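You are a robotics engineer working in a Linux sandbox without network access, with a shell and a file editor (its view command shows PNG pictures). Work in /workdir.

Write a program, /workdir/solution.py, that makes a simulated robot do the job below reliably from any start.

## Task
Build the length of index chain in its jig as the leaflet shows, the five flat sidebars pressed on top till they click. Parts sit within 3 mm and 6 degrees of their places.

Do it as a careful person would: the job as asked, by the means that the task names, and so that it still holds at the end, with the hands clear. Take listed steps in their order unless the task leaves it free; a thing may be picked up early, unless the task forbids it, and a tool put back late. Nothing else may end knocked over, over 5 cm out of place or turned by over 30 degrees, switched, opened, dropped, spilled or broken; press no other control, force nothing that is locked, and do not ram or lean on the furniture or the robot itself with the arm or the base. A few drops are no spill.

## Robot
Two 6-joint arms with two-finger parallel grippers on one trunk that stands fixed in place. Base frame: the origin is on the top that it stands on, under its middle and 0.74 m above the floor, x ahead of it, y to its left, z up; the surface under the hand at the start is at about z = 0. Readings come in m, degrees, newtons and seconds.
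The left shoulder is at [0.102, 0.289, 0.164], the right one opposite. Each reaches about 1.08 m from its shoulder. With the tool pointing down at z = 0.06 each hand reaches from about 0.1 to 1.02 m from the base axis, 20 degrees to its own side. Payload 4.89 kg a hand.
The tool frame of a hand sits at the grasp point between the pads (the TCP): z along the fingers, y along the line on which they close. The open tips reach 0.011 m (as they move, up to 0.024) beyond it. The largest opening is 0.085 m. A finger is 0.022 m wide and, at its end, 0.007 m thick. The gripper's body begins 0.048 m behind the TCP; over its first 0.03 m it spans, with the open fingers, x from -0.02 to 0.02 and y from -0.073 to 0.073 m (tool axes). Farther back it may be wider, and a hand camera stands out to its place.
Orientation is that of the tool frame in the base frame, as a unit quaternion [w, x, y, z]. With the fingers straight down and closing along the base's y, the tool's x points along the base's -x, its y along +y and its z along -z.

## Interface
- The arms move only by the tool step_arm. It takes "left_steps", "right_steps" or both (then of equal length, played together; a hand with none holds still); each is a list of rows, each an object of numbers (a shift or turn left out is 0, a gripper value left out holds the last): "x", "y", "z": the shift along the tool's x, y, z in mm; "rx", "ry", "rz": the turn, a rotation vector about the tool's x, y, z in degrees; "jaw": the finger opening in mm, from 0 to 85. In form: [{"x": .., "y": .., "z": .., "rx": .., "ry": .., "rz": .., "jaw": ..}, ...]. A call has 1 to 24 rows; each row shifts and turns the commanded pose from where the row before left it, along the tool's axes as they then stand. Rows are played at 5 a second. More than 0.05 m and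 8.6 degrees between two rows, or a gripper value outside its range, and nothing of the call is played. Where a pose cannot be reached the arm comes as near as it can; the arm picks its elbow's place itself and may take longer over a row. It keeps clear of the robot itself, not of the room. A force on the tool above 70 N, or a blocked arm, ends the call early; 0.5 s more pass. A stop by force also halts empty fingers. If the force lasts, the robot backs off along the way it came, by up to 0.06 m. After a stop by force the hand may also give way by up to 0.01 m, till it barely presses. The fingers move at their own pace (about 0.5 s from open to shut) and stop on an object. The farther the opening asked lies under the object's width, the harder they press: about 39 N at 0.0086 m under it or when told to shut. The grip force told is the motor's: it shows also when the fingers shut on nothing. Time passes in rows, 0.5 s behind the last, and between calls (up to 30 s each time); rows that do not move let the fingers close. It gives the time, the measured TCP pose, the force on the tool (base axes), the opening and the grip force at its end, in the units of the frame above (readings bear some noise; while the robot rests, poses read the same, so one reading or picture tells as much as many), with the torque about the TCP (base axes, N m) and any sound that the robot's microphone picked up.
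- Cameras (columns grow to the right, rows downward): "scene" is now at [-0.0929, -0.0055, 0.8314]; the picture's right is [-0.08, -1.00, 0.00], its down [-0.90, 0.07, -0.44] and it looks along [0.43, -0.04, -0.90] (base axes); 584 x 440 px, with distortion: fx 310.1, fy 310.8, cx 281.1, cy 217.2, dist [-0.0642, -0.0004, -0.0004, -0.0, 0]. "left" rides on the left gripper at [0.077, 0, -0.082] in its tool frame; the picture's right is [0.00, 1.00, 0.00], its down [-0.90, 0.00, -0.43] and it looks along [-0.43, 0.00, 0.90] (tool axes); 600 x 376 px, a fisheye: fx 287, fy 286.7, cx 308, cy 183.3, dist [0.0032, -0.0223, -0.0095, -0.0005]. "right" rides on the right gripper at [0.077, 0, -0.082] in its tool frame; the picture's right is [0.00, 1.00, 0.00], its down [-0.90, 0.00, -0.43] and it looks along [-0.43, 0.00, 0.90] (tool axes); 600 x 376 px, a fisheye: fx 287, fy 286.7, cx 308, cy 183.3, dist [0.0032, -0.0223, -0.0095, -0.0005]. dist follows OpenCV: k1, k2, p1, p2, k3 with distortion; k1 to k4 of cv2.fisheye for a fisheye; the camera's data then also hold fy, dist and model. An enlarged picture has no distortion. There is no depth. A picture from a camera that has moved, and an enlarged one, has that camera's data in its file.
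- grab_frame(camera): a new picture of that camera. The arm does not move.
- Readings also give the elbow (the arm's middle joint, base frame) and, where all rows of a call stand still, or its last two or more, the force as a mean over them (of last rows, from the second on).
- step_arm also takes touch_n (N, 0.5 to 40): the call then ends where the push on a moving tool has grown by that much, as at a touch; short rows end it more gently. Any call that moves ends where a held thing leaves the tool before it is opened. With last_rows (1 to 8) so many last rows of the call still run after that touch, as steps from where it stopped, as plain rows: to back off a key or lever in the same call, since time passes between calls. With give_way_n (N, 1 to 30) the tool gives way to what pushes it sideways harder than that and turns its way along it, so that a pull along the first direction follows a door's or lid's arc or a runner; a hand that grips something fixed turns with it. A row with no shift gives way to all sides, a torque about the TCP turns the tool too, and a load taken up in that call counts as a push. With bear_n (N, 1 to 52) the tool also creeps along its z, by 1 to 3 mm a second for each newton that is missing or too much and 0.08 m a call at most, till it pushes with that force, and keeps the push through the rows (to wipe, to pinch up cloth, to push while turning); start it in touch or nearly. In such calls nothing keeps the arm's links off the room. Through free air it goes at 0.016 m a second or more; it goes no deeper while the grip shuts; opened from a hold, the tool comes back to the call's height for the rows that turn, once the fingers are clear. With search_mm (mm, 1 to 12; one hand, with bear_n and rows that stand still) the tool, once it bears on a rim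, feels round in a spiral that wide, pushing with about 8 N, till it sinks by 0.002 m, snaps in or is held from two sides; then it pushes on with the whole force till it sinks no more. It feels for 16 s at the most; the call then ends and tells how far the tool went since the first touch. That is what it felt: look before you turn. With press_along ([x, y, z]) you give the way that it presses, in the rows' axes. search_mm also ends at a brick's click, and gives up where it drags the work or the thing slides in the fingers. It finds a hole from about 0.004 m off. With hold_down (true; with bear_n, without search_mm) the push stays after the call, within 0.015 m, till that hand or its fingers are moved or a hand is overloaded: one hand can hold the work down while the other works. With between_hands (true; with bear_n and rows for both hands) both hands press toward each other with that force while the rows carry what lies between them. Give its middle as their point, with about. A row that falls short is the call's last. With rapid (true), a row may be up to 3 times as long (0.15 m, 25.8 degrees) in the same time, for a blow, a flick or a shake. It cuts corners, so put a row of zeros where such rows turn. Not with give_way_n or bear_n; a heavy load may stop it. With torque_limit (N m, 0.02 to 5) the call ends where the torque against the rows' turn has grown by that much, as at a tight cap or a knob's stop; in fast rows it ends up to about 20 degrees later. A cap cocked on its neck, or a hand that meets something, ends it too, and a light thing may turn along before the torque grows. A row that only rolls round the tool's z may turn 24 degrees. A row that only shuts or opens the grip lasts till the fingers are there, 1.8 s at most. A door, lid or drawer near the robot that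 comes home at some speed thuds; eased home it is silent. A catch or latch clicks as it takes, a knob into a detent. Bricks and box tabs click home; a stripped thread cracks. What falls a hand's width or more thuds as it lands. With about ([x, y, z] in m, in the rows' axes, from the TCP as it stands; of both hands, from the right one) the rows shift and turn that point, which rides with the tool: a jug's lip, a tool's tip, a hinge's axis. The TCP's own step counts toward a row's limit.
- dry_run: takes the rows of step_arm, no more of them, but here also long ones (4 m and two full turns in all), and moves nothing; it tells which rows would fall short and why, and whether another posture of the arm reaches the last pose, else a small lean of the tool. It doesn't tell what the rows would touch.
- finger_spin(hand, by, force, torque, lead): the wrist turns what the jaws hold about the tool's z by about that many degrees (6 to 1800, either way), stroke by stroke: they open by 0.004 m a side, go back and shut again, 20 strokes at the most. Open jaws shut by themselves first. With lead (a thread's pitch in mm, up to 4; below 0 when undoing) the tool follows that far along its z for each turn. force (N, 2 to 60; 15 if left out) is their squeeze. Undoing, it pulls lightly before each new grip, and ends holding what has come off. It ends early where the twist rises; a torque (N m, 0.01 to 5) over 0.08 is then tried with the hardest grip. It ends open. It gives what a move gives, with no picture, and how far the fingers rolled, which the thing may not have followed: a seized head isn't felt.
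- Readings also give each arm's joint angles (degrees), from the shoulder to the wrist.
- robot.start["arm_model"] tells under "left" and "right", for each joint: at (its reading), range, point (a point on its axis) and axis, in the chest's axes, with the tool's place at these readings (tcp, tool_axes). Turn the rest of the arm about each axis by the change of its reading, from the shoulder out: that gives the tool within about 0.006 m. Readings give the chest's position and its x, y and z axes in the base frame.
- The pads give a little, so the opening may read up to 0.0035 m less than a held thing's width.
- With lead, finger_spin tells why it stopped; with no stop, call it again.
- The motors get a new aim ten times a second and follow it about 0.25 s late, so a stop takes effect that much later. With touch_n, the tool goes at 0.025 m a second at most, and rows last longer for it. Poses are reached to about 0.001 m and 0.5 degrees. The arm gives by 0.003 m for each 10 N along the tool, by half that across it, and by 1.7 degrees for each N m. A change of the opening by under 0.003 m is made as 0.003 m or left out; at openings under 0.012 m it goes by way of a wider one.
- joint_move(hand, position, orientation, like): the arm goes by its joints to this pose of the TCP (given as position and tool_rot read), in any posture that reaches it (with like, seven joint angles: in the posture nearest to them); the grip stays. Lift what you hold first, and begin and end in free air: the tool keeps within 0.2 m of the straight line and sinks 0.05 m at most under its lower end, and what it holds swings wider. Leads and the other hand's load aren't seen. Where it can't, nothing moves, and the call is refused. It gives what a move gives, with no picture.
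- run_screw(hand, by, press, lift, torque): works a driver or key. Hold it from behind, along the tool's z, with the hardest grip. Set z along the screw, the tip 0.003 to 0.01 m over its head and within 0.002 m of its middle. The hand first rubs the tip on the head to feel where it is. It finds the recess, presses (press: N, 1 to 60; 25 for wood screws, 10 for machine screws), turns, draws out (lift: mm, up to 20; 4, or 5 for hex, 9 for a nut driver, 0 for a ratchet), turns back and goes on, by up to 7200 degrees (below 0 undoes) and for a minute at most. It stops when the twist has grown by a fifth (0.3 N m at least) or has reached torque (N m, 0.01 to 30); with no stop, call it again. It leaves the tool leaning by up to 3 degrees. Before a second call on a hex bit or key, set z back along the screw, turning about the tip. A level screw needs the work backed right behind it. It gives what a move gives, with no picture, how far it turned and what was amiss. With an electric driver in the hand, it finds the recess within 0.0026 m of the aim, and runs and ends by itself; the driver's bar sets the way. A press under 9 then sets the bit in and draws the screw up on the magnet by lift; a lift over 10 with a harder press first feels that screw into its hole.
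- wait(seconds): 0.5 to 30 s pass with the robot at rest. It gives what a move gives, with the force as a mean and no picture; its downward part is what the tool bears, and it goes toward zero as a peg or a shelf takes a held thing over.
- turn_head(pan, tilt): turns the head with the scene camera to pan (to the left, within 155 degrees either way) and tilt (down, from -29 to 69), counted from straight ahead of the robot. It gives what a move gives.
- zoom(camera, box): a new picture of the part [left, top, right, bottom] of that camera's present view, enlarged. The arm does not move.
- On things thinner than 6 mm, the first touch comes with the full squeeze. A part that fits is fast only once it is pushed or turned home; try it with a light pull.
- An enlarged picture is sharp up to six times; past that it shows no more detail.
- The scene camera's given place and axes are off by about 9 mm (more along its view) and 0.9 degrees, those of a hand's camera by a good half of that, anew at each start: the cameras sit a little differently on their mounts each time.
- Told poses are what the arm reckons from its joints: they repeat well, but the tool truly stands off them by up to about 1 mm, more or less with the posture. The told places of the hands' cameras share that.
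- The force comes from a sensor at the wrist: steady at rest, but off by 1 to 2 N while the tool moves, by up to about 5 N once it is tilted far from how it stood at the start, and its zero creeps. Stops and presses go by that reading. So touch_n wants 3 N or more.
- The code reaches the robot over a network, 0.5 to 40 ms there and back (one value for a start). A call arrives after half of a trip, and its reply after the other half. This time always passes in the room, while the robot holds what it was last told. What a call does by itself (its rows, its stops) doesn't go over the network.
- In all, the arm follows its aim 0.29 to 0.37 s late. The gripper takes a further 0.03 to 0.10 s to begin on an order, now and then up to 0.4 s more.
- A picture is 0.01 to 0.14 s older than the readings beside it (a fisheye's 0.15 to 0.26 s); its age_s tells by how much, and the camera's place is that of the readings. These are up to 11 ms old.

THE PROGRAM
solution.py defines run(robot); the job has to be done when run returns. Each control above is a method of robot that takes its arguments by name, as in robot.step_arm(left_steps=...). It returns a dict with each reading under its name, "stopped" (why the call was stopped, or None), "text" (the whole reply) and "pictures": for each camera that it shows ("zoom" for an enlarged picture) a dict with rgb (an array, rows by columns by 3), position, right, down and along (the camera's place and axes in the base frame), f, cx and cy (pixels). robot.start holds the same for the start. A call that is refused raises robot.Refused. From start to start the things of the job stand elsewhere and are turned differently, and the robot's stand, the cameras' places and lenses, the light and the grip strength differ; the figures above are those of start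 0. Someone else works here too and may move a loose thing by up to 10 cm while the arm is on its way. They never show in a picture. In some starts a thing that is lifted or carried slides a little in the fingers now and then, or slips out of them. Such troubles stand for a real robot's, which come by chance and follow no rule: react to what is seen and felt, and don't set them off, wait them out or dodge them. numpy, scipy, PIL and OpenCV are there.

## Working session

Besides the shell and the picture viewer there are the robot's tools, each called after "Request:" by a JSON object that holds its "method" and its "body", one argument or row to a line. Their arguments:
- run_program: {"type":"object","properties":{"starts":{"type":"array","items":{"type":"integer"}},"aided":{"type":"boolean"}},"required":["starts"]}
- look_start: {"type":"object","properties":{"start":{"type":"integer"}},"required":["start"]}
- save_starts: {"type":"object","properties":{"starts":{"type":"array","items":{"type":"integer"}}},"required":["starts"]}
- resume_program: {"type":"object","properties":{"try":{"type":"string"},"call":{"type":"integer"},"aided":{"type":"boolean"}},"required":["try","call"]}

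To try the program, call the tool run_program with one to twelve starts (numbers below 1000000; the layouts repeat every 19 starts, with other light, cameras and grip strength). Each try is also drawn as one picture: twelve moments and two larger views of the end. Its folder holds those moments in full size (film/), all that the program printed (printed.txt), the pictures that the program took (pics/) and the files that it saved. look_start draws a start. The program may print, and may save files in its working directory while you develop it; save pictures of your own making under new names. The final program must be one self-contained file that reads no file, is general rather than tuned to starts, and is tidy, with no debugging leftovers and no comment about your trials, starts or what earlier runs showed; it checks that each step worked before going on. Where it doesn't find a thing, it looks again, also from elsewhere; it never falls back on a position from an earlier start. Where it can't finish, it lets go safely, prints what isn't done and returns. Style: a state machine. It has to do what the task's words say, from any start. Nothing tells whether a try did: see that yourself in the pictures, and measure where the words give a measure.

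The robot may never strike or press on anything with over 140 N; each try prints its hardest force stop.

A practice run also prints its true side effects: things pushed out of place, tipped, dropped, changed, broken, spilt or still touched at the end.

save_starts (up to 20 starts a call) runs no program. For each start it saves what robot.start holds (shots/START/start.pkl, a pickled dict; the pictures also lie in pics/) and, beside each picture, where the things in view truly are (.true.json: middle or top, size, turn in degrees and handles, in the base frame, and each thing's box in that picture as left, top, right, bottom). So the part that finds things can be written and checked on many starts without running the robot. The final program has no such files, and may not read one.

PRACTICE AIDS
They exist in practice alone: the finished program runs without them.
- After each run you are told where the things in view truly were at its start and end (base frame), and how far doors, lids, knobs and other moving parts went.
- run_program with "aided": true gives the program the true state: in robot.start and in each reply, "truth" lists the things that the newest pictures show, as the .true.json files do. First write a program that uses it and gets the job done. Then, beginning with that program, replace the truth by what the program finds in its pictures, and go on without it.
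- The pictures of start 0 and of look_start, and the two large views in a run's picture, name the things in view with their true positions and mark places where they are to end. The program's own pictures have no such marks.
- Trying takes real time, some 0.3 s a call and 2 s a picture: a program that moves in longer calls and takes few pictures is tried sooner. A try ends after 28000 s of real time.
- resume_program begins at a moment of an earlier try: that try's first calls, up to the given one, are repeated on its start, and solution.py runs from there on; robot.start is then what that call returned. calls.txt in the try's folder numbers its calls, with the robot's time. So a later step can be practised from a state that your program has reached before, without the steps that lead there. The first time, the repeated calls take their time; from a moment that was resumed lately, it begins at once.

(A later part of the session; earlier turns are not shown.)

View /workdir/tmp/s0.png

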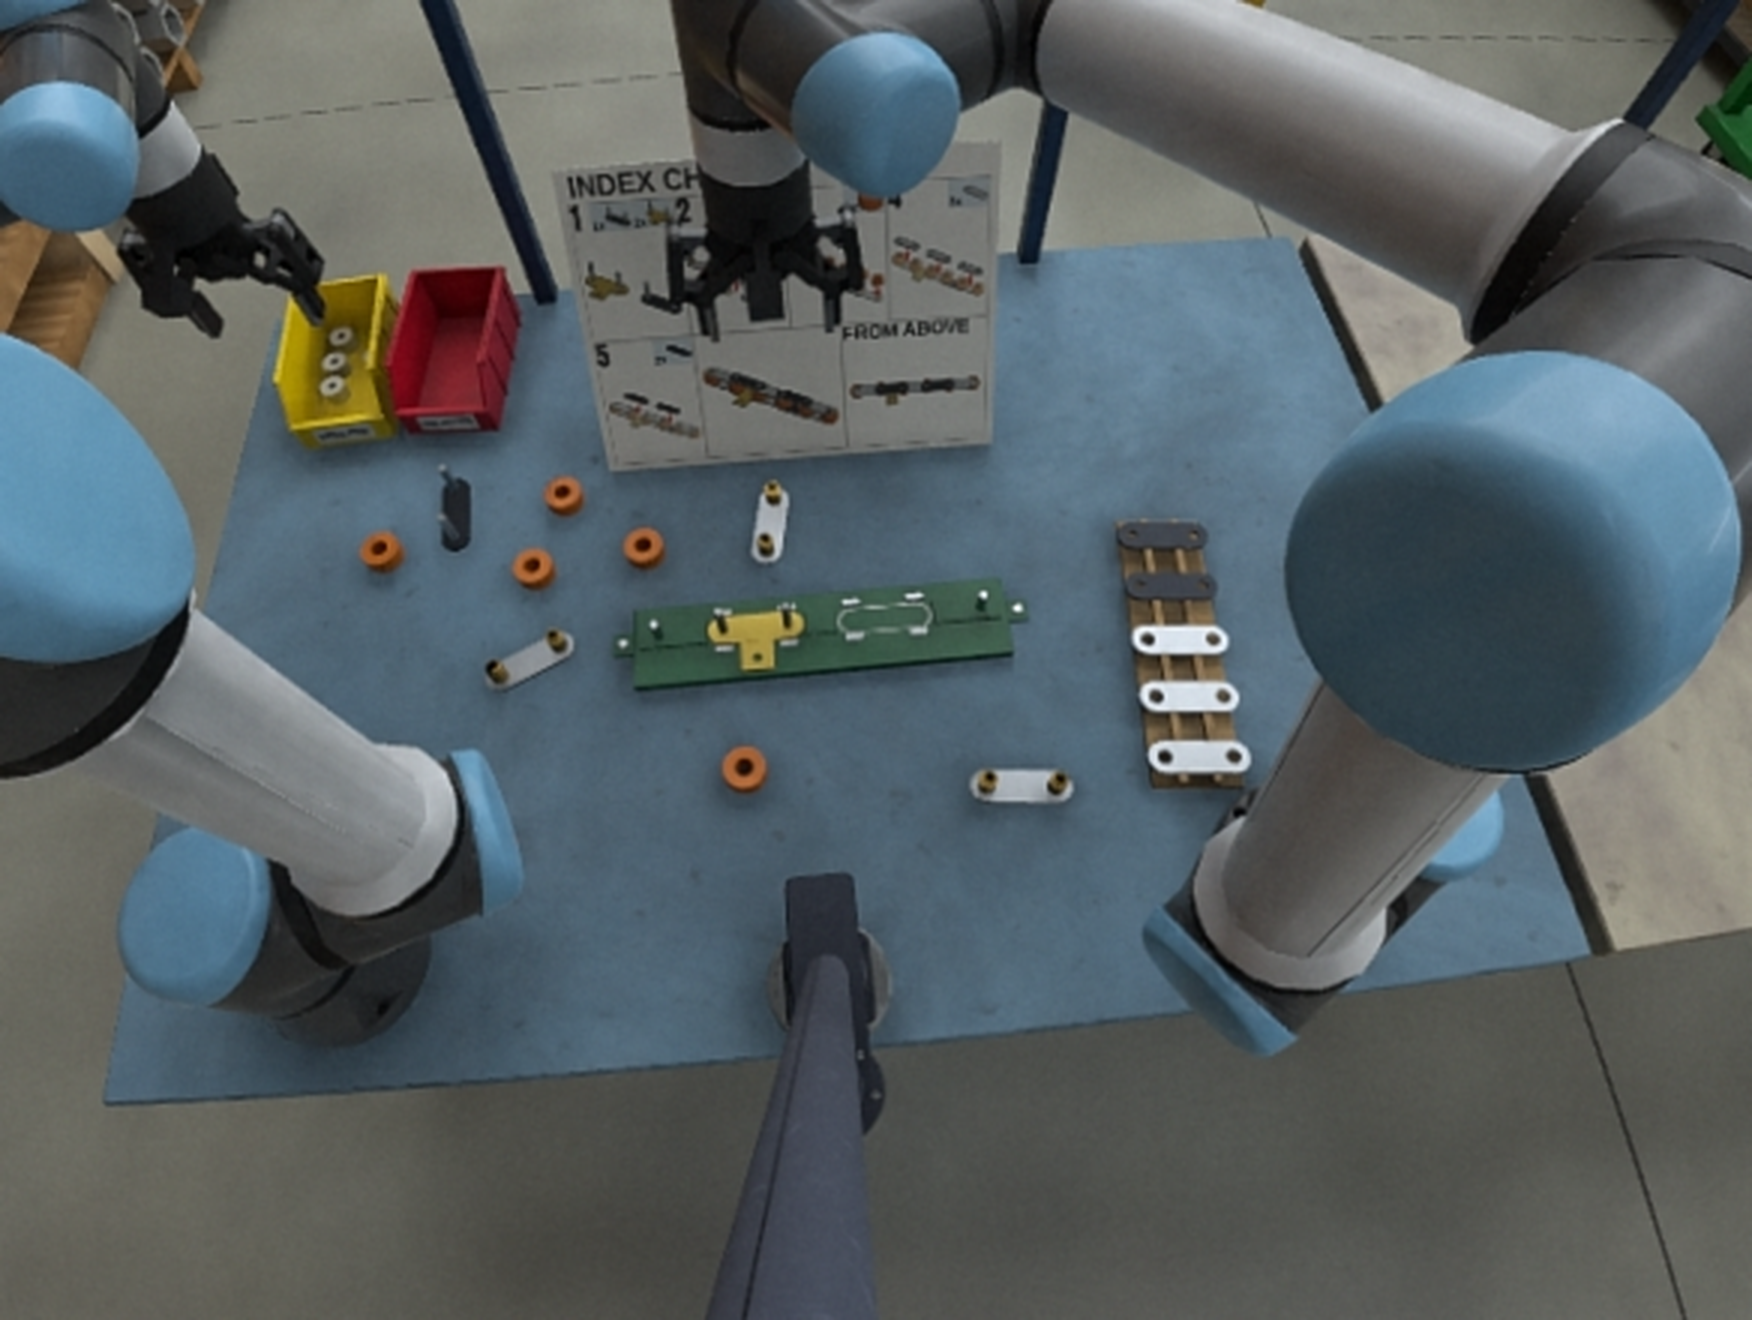

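View /workdir/tmp/r0.png

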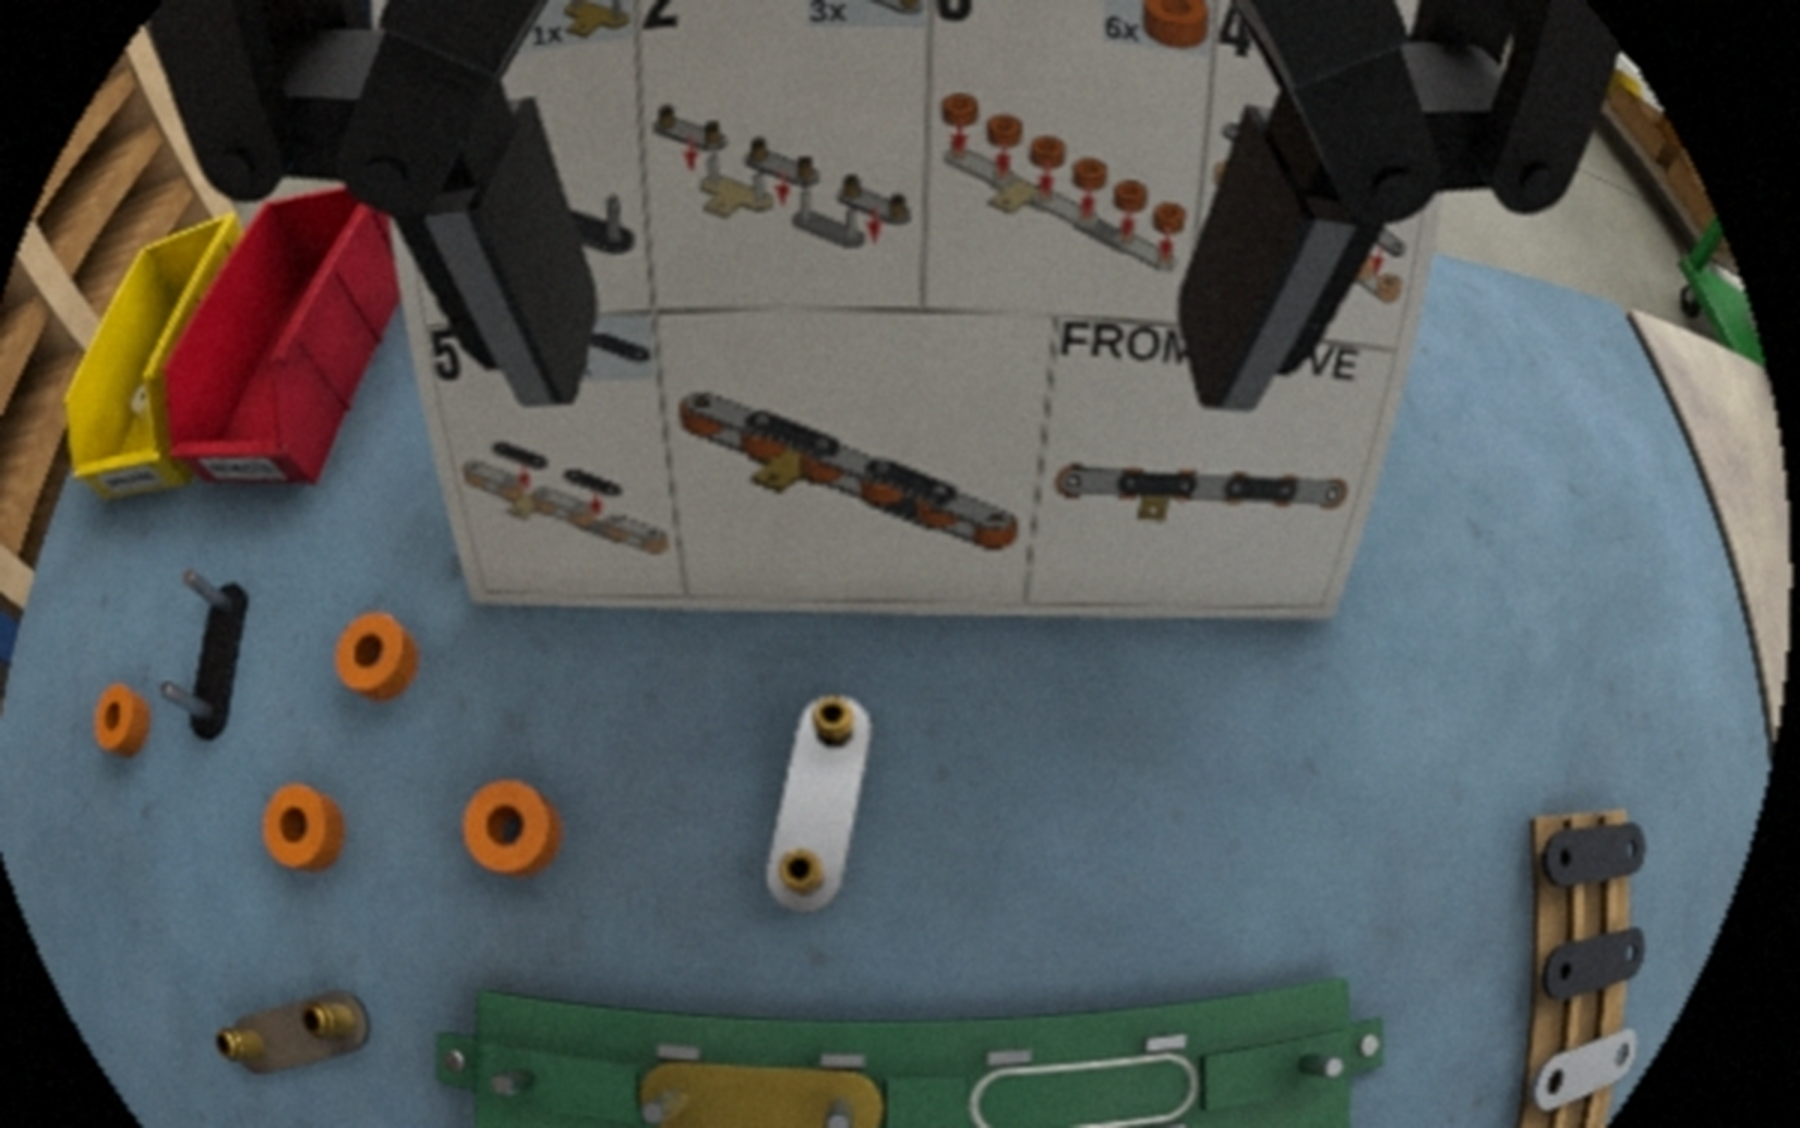

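View /workdir/tmp/m0.png

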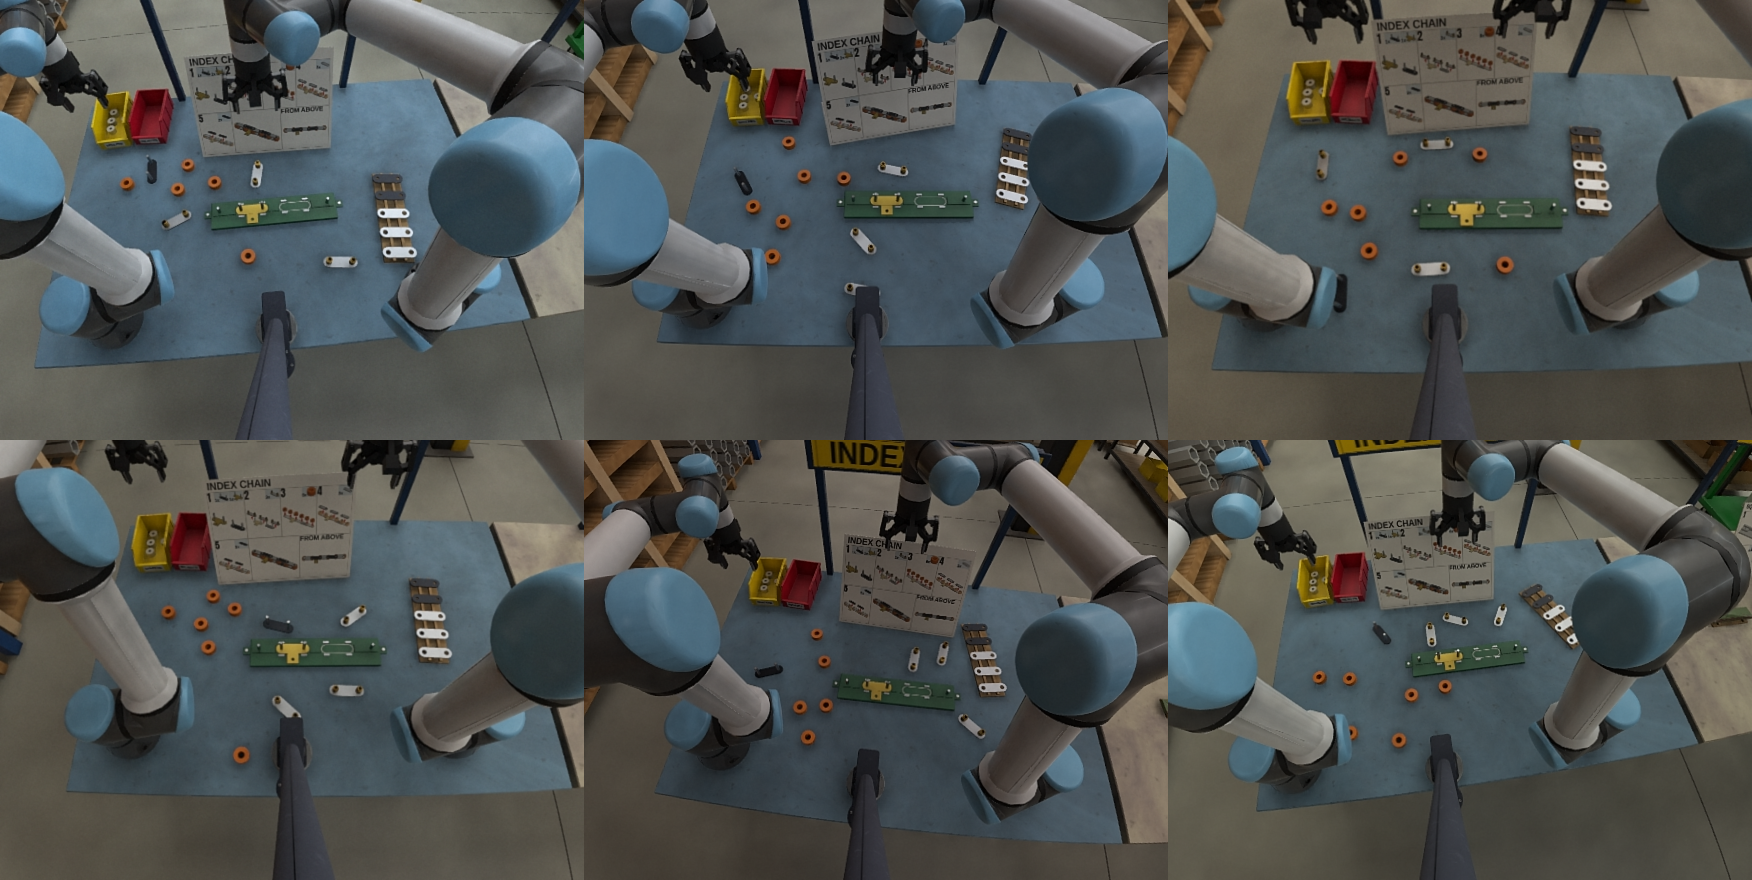

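View /workdir/tmp/m1.png

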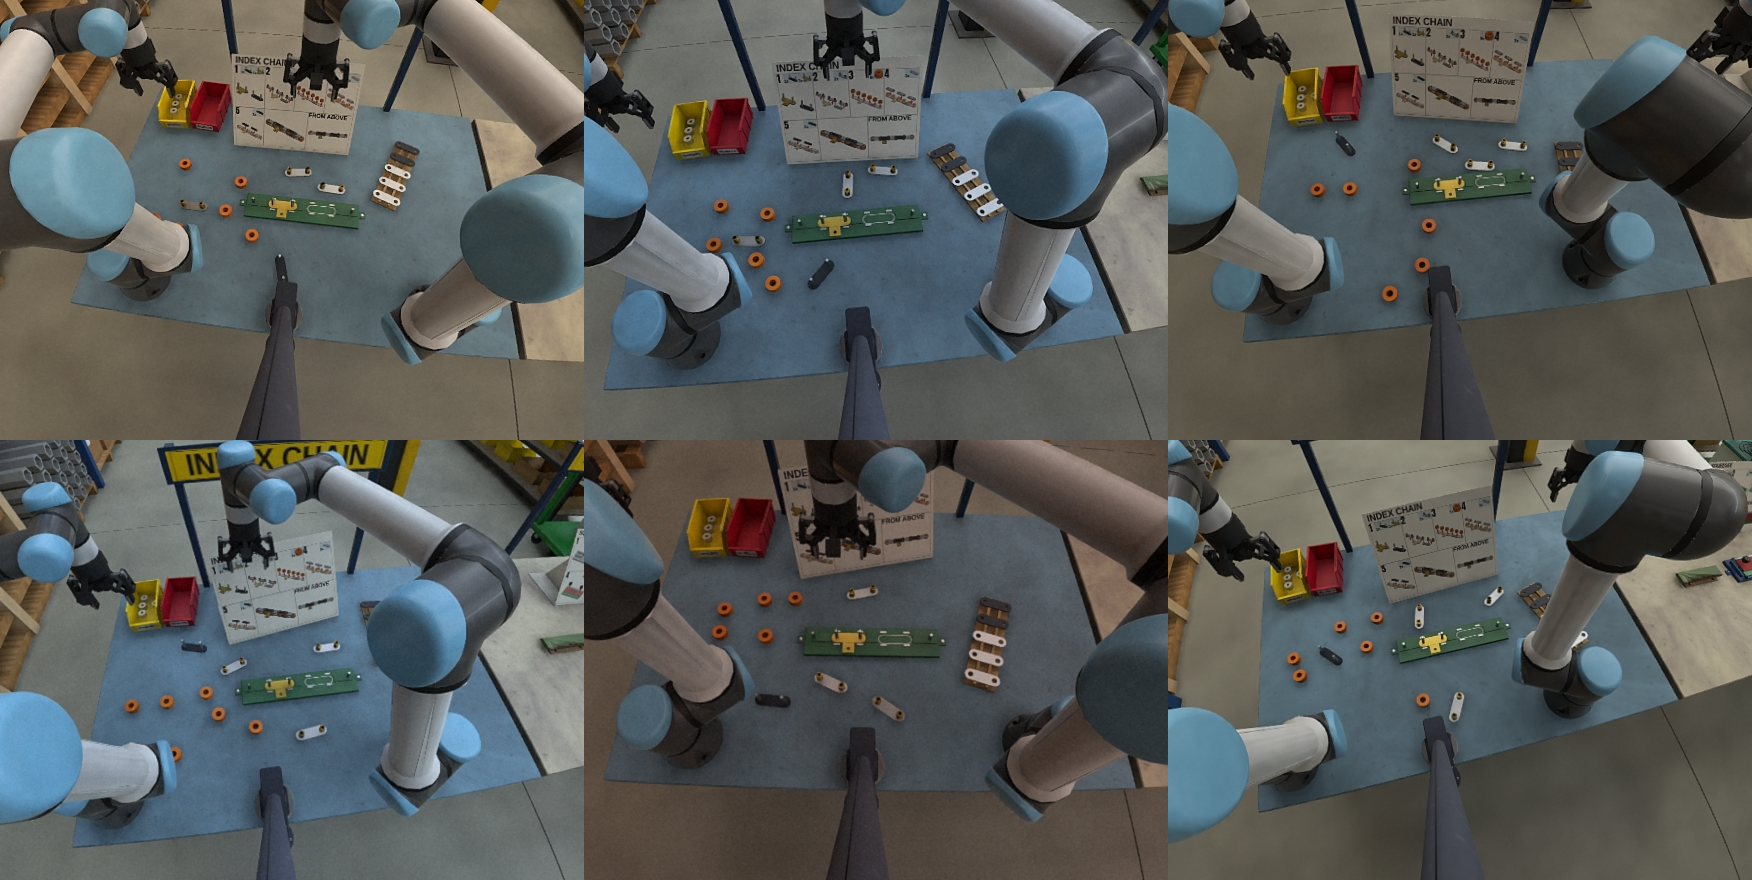

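View /workdir/tmp/m2.png

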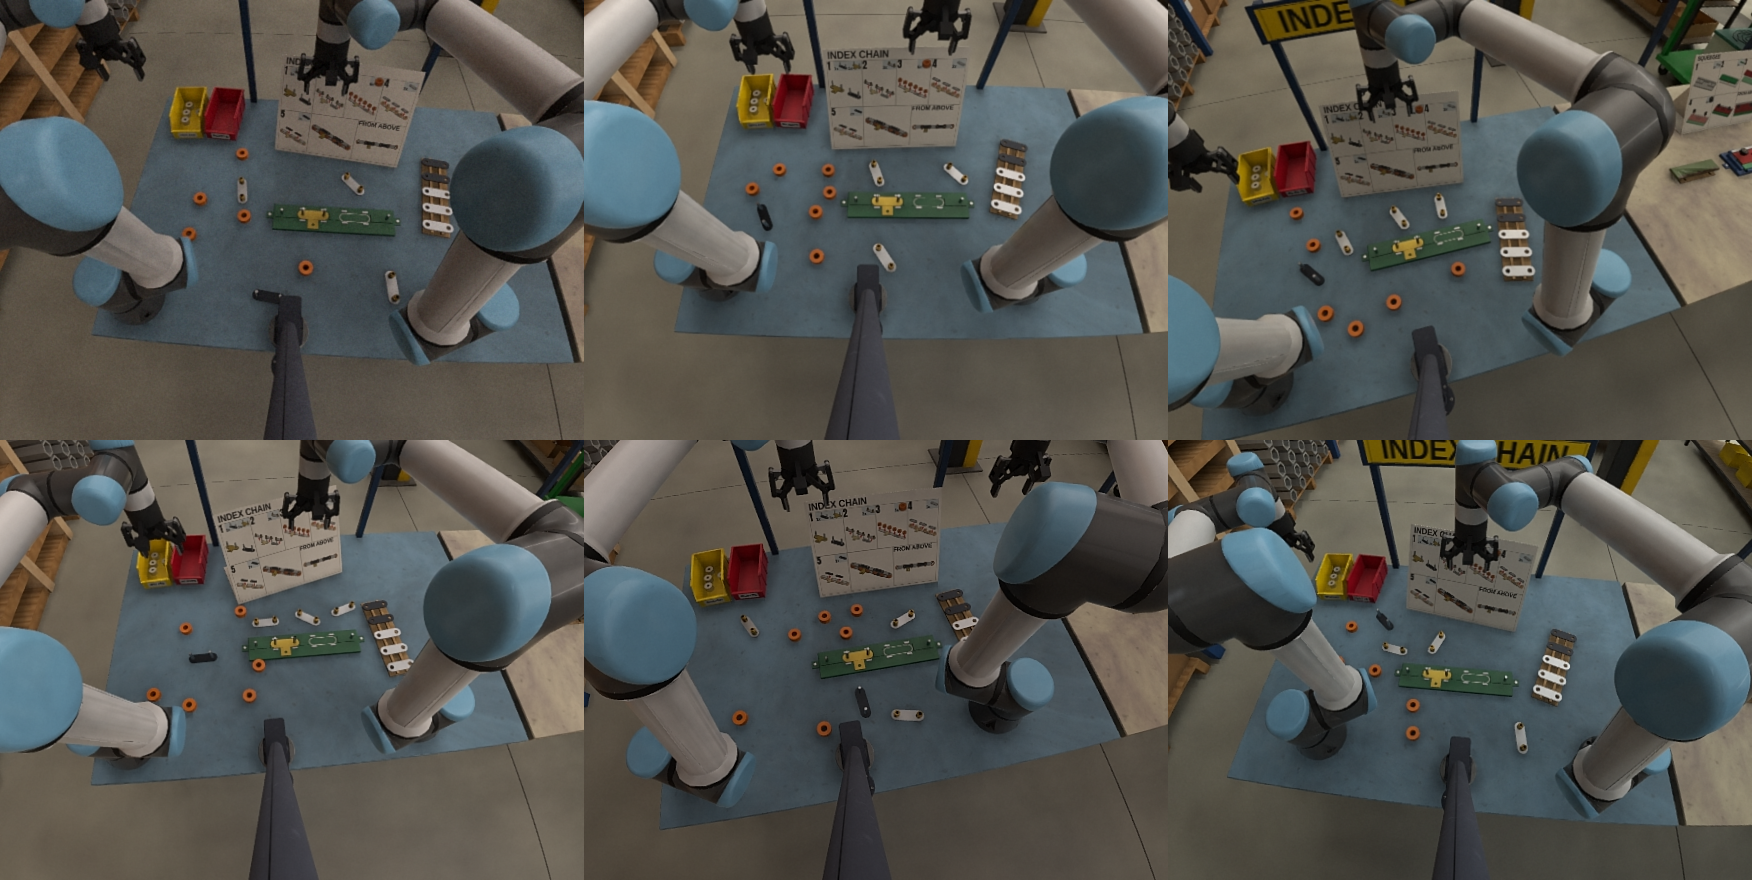

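View /workdir/shots/18/pics/000_scene.png

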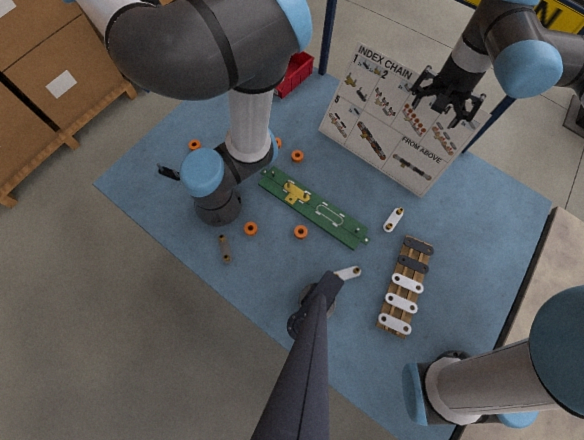

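```bash
cd /workdir; python3 -c "
import json
for s in range(19):
    seen={}
    for c in ['scene','left','right']:
        for t in json.load(open(f'shots/{s}/pics/000_{c}.true.json'))['things']:
            seen[(t['name'],tuple(t['centre']))]=t
    print(s, ' '.join(f\"{k[0].split()[0][:3]}{k[0].split()[1][:1]}({k[1][0]:.2f},{k[1][1]:.2f},{t['yaw']:.0f})\" for k,t in sorted(seen.items())))
"
```

```text
0 buss(0.16,-0.19,83) buss(0.33,0.27,116) buss(0.47,0.02,-10) chal(0.65,-0.02,-91) char(0.15,0.29,134) char(0.20,0.06,153) char(0.43,0.27,88) char(0.45,0.15,-82) char(0.47,0.43,-155) char(0.52,0.24,73) inns(0.17,-0.35,-96) inns(0.23,-0.36,-96) inns(0.28,-0.37,-96) outs(0.34,-0.37,-96) outs(0.40,-0.38,-96) pinl(0.52,0.36,5)
1 buss(0.08,0.01,-101) buss(0.22,0.01,-139) buss(0.45,-0.08,-104) chal(0.68,-0.07,-78) char(0.17,0.25,3) char(0.27,0.23,-166) char(0.32,0.33,-175) char(0.42,0.07,-57) char(0.42,0.19,84) char(0.55,0.25,12) inns(0.35,-0.42,-106) inns(0.41,-0.44,-106) inns(0.47,-0.46,-106) outs(0.53,-0.47,-106) outs(0.58,-0.49,-106) pinl(0.41,0.37,-148)
2 buss(0.14,0.03,93) buss(0.43,0.34,-177) buss(0.50,0.02,93) chal(0.65,-0.03,-84) char(0.14,-0.15,-83) char(0.18,0.19,120) char(0.28,0.22,-106) char(0.30,0.30,-165) char(0.45,0.12,6) char(0.46,-0.10,-3) inns(0.30,-0.40,-95) inns(0.36,-0.40,-95) inns(0.42,-0.41,-95) outs(0.48,-0.41,-95) outs(0.54,-0.42,-95) pinl(0.08,0.25,-176)
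3 buss(0.12,0.01,47) buss(0.17,-0.15,87) buss(0.40,-0.19,-53) char(-0.00,0.13,-20) char(0.30,0.24,156) char(0.37,0.27,112) char(0.42,0.37,78) char(0.42,0.17,-66) char(0.47,0.24,122) inns(0.27,-0.41,-93) inns(0.33,-0.41,-93) inns(0.39,-0.42,-93) outs(0.45,-0.42,-93) outs(0.51,-0.42,-93) parb(0.67,0.45,-87) pinl(0.37,0.04,75)
4 buss(0.20,-0.30,-129) buss(0.41,-0.12,172) buss(0.44,-0.22,168) chal(0.62,-0.06,-93) char(0.11,0.18,-148) char(0.19,0.22,17) char(0.20,0.31,66) char(0.21,0.14,-157) char(0.36,0.18,49) char(0.47,0.22,-156) inns(0.33,-0.38,-81) inns(0.39,-0.37,-81) inns(0.45,-0.36,-81) outs(0.51,-0.35,-81) outs(0.56,-0.34,-81) pinl(0.31,0.35,111)
5 buss(0.44,-0.01,180) buss(0.49,-0.27,-28) buss(0.49,-0.10,65) chal(0.67,-0.05,-91) char(0.09,0.12,-58) char(0.13,0.26,-160) char(0.23,0.07,69) char(0.24,-0.03,-15) char(0.31,0.27,-68) char(0.33,0.37,-127) inns(0.36,-0.51,-65) inns(0.41,-0.48,-65) inns(0.47,-0.46,-65) outs(0.52,-0.43,-65) outs(0.58,-0.41,-65) pinl(0.47,0.16,32)
6 buss(0.31,0.34,89) buss(0.43,-0.11,-93) buss(0.48,0.01,99) chal(0.67,0.04,-89) char(0.22,0.36,58) char(0.22,0.13,-110) char(0.24,0.45,-33) char(0.30,0.23,-12) char(0.41,0.20,-135) char(0.46,0.41,-97) inns(0.41,-0.30,-111) inns(0.47,-0.32,-111) inns(0.52,-0.34,-111) outs(0.58,-0.36,-111) outs(0.63,-0.38,-111) pinl(0.13,0.02,16)
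7 buss(0.31,0.29,-96) buss(0.47,-0.00,-7) buss(0.51,-0.12,-101) chal(0.66,-0.03,-92) char(0.18,0.21,-117) char(0.22,0.38,150) char(0.25,0.26,152) char(0.30,0.38,110) char(0.39,0.24,-120) char(0.43,0.38,83) inns(0.34,-0.41,-67) inns(0.40,-0.39,-67) inns(0.45,-0.36,-67) outs(0.51,-0.34,-67) outs(0.56,-0.32,-67) pinl(0.19,0.09,137)Traceback (most recent call last):
  File "<string>", line 8, in <module>
    print(s, ' '.join(f"{k[0].split()[0][:3]}{k[0].split()[1][:1]}({k[1][0]:.2f},{k[1][1]:.2f},{t['yaw']:.0f})" for k,t in sorted(seen.items())))
             ~~~~~~~~^^^^^^^^^^^^^^^^^^^^^^^^^^^^^^^^^^^^^^^^^^^^^^^^^^^^^^^^^^^^^^^^^^^^^^^^^^^^^^^^^^^^^^^^^^^^^^^^^^^^^^^^^^^^^^^^^^^^^^^^^^^
  File "<string>", line 8, in <genexpr>
    print(s, ' '.join(f"{k[0].split()[0][:3]}{k[0].split()[1][:1]}({k[1][0]:.2f},{k[1][1]:.2f},{t['yaw']:.0f})" for k,t in sorted(seen.items())))
                                              ~~~~~~~~~~~~^^^
IndexError: list index out of range
```

Request:
{"method": "look_start", "body": {
  "start": 2
}}

```text
time_s: 0.0
left_position: [0.5171, 0.2181, 0.3498]
left_tool_rot: [0.0, 0.0, 1.0, 0.0]
left_ft_force: [0.0, 0.0, 0.0]
left_ft_torque: [0.0, 0.0, 0.0]
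left_opening: 0.0851
left_grasp_force: 0.0
left_joint angles: [8.3, -1.4, 0.0, 91.0, 89.6, 90.0, 8.3]
left_elbow: [0.048, 0.415, 0.5889]
right_position: [0.535, -0.1697, 0.3482]
right_tool_rot: [0.0, -0.001, 1.0, 0.0]
right_ft_force: [0.0, 0.0, 0.0]
right_ft_torque: [0.0, 0.0, 0.0]
right_opening: 0.0851
right_grasp_force: 0.2
right_joint angles: [13.3, 3.7, 0.0, 86.0, 89.8, 90.0, 13.3]
right_elbow: [0.0849, -0.407, 0.588]
chest position: [-0.0, 0.0001, 0.1641]
chest axes: [[1.0, 0.0, 0.0], [0.0, 1.0, 0.0], [0.0, 0.0, 1.0]]
head pan, tilt: [-0.4, 66.2]
pictures: runs/002_start2/pics/000_scene.png, runs/002_start2/pics/000_right.png, runs/002_start2/pics/000_left.png
```

```bash
cd /workdir; cat > tmp/lay.py <<'E'
import json
import numpy as np, cv2
tiles=[]
for s in range(19):
    seen={}
    for c in ['scene','left','right']:
        for t in json.load(open(f'shots/{s}/pics/000_{c}.true.json'))['things']:
            seen[(t['name'],tuple(t['centre']))]=t
    print(s, ' '.join(f"{k[0][:3]+k[0].split()[-1][:1]}({k[1][0]:.2f},{k[1][1]:.2f},{t['yaw']:.0f})" for k,t in sorted(seen.items()) if 'side' not in k[0] or 'bush' in k[0] or t['centre'][0]<0) )
    im=np.full((400,480,3),255,np.uint8)
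    P=lambda x,y:(int(240-y*380),int(360-x*380))
    for k,t in seen.items():
        c=t['centre'];a=np.radians(t['yaw']);sx,sy=t['size'][:2]
        R=np.array([[np.cos(a),-np.sin(a)],[np.sin(a),np.cos(a)]])
        pts=[c[:2]+R@np.array([i*sx/2,j*sy/2]) for i,j in[(1,1),(1,-1),(-1,-1),(-1,1)]]
        col={'chain roller':(0,128,255),'pin link':(0,0,0),'bushed sidebar':(0,160,160)}.get(k[0],(150,150,150))
        cv2.polylines(im,[np.array([P(*p) for p in pts])],True,col,2)
    for y in(.42,-.42): cv2.circle(im,P(.06,y),int(.075*380),(255,0,0),1)
    cv2.circle(im,P(0,0),3,(0,0,255),-1)
    cv2.putText(im,str(s),(5,25),0,1,(0,0,0),2);cv2.rectangle(im,(0,0),(479,399),(0,0,0))
    tiles.append(im)
tiles.append(tiles[0]*0)
cv2.imwrite('tmp/lay.png',np.vstack([np.hstack(tiles[i*4:i*4+4]) for i in range(5)]))
E
python3 tmp/lay.py
```

```text
0 buss(0.16,-0.19,83) buss(0.33,0.27,116) buss(0.47,0.02,-10) chal(0.65,-0.02,-91) char(0.15,0.29,134) char(0.20,0.06,153) char(0.43,0.27,88) char(0.45,0.15,-82) char(0.47,0.43,-155) char(0.52,0.24,73) pinl(0.52,0.36,5)
1 buss(0.08,0.01,-101) buss(0.22,0.01,-139) buss(0.45,-0.08,-104) chal(0.68,-0.07,-78) char(0.17,0.25,3) char(0.27,0.23,-166) char(0.32,0.33,-175) char(0.42,0.07,-57) char(0.42,0.19,84) char(0.55,0.25,12) pinl(0.41,0.37,-148)
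2 buss(0.14,0.03,93) buss(0.43,0.34,-177) buss(0.50,0.02,93) chal(0.65,-0.03,-84) char(0.14,-0.15,-83) char(0.18,0.19,120) char(0.28,0.22,-106) char(0.30,0.30,-165) char(0.45,0.12,6) char(0.46,-0.10,-3) pinl(0.08,0.25,-176)
3 buss(0.12,0.01,47) buss(0.17,-0.15,87) buss(0.40,-0.19,-53) char(-0.00,0.13,-20) char(0.30,0.24,156) char(0.37,0.27,112) char(0.42,0.37,78) char(0.42,0.17,-66) char(0.47,0.24,122) parb(0.67,0.45,-87) pinl(0.37,0.04,75)
4 buss(0.20,-0.30,-129) buss(0.41,-0.12,172) buss(0.44,-0.22,168) chal(0.62,-0.06,-93) char(0.11,0.18,-148) char(0.19,0.22,17) char(0.20,0.31,66) char(0.21,0.14,-157) char(0.36,0.18,49) char(0.47,0.22,-156) pinl(0.31,0.35,111)
5 buss(0.44,-0.01,180) buss(0.49,-0.27,-28) buss(0.49,-0.10,65) chal(0.67,-0.05,-91) char(0.09,0.12,-58) char(0.13,0.26,-160) char(0.23,0.07,69) char(0.24,-0.03,-15) char(0.31,0.27,-68) char(0.33,0.37,-127) pinl(0.47,0.16,32)
6 buss(0.31,0.34,89) buss(0.43,-0.11,-93) buss(0.48,0.01,99) chal(0.67,0.04,-89) char(0.22,0.36,58) char(0.22,0.13,-110) char(0.24,0.45,-33) char(0.30,0.23,-12) char(0.41,0.20,-135) char(0.46,0.41,-97) pinl(0.13,0.02,16)
7 buss(0.31,0.29,-96) buss(0.47,-0.00,-7) buss(0.51,-0.12,-101) chal(0.66,-0.03,-92) char(0.18,0.21,-117) char(0.22,0.38,150) char(0.25,0.26,152) char(0.30,0.38,110) char(0.39,0.24,-120) char(0.43,0.38,83) pinl(0.19,0.09,137)
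8 buss(0.40,-0.16,80) buss(0.47,-0.28,-103) buss(0.49,-0.06,48) char(0.04,0.14,-177) char(0.10,0.04,-131) char(0.22,0.02,-87) char(0.36,0.24,-23) char(0.37,0.34,174) char(0.42,0.04,-90) pinl(0.53,0.26,-145) spas(0.70,0.42,-116)
9 buss(0.18,-0.13,-82) buss(0.43,0.09,-67) buss(0.47,-0.24,93) chal(0.66,-0.09,-79) char(0.16,0.27,-88) char(0.21,0.03,74) char(0.27,0.14,-88) char(0.33,0.41,-35) char(0.33,0.30,103) char(0.34,0.18,-77) pinl(0.53,0.22,74)
10 buss(0.14,-0.06,56) buss(0.21,0.09,-114) buss(0.50,0.01,-76) char(0.21,0.39,127) char(0.34,0.27,170) char(0.35,0.41,-16) char(0.43,0.41,114) char(0.46,0.29,-24) char(0.47,0.20,-157) dril(0.33,0.04,-90) pinl(0.16,0.23,86)
11 buss(0.11,-0.08,-28) buss(0.45,-0.03,167) buss(0.47,-0.31,-56) char(0.15,0.02,-25) char(0.33,0.39,81) char(0.37,0.16,12) char(0.39,0.40,128) char(0.47,0.24,-155) char(0.48,0.11,49) pinl(0.37,0.28,-137)
12 buss(0.14,-0.28,5) buss(0.42,0.17,10) buss(0.47,-0.18,-139) chal(0.67,-0.14,-97) char(0.17,0.37,-16) char(0.17,-0.04,170) char(0.26,0.31,31) char(0.33,0.15,-148) char(0.38,0.30,75) char(0.56,0.19,152) pinl(0.09,0.06,83)
13 buss(0.12,-0.05,-147) buss(0.39,-0.02,17) buss(0.40,-0.28,-138) chal(0.59,-0.08,-88) char(0.12,0.15,176) char(0.26,0.16,-171) char(0.32,0.12,-147) char(0.33,0.37,-25) char(0.40,0.13,-10) char(0.40,0.29,54) pinl(0.24,0.32,-154)
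14 buss(0.40,0.18,-162) buss(0.45,0.00,-159) buss(0.46,-0.14,177) chal(0.65,-0.04,-96) char(0.14,0.17,-133) char(0.18,0.06,-3) char(0.20,0.25,176) char(0.23,-0.13,-145) char(0.41,0.28,64) char(0.55,0.33,-48) pinl(0.32,0.29,40)
15 buss(0.43,0.00,-88) buss(0.44,-0.15,56) buss(0.46,-0.28,110) chal(0.67,-0.08,-74) char(0.16,0.25,-148) char(0.17,0.07,140) char(0.20,0.36,-177) char(0.27,0.03,36) char(0.43,0.28,86) char(0.48,0.09,4) pinl(0.32,0.21,91)
16 buss(0.09,-0.17,77) buss(0.40,-0.23,113) buss(0.47,0.28,-151) chal(0.63,-0.18,-91) char(0.09,0.07,-149) char(0.16,0.30,-104) char(0.38,-0.03,143) char(0.40,0.13,-120) char(0.45,0.03,156) char(0.46,-0.08,-52) pinl(0.15,-0.05,6)
17 buss(0.11,-0.18,-173) buss(0.38,0.26,-101) buss(0.42,0.11,157) chal(0.62,0.02,-100) char(0.09,0.14,-156) char(0.18,0.16,97) char(0.27,0.52,17) char(0.29,0.30,122) char(0.31,0.44,83) char(0.46,0.43,-134) pinl(0.50,0.32,-133)
18 buss(-0.04,0.31,-125) buss(0.12,-0.02,143) buss(0.35,-0.05,-1) chal(0.58,0.12,-93) char(0.06,0.28,52) char(0.14,0.15,176) char(0.17,0.64,-1) char(0.32,0.49,-2) char(0.35,0.41,43) char(0.35,0.32,91) pinl(0.04,0.63,-75)
```

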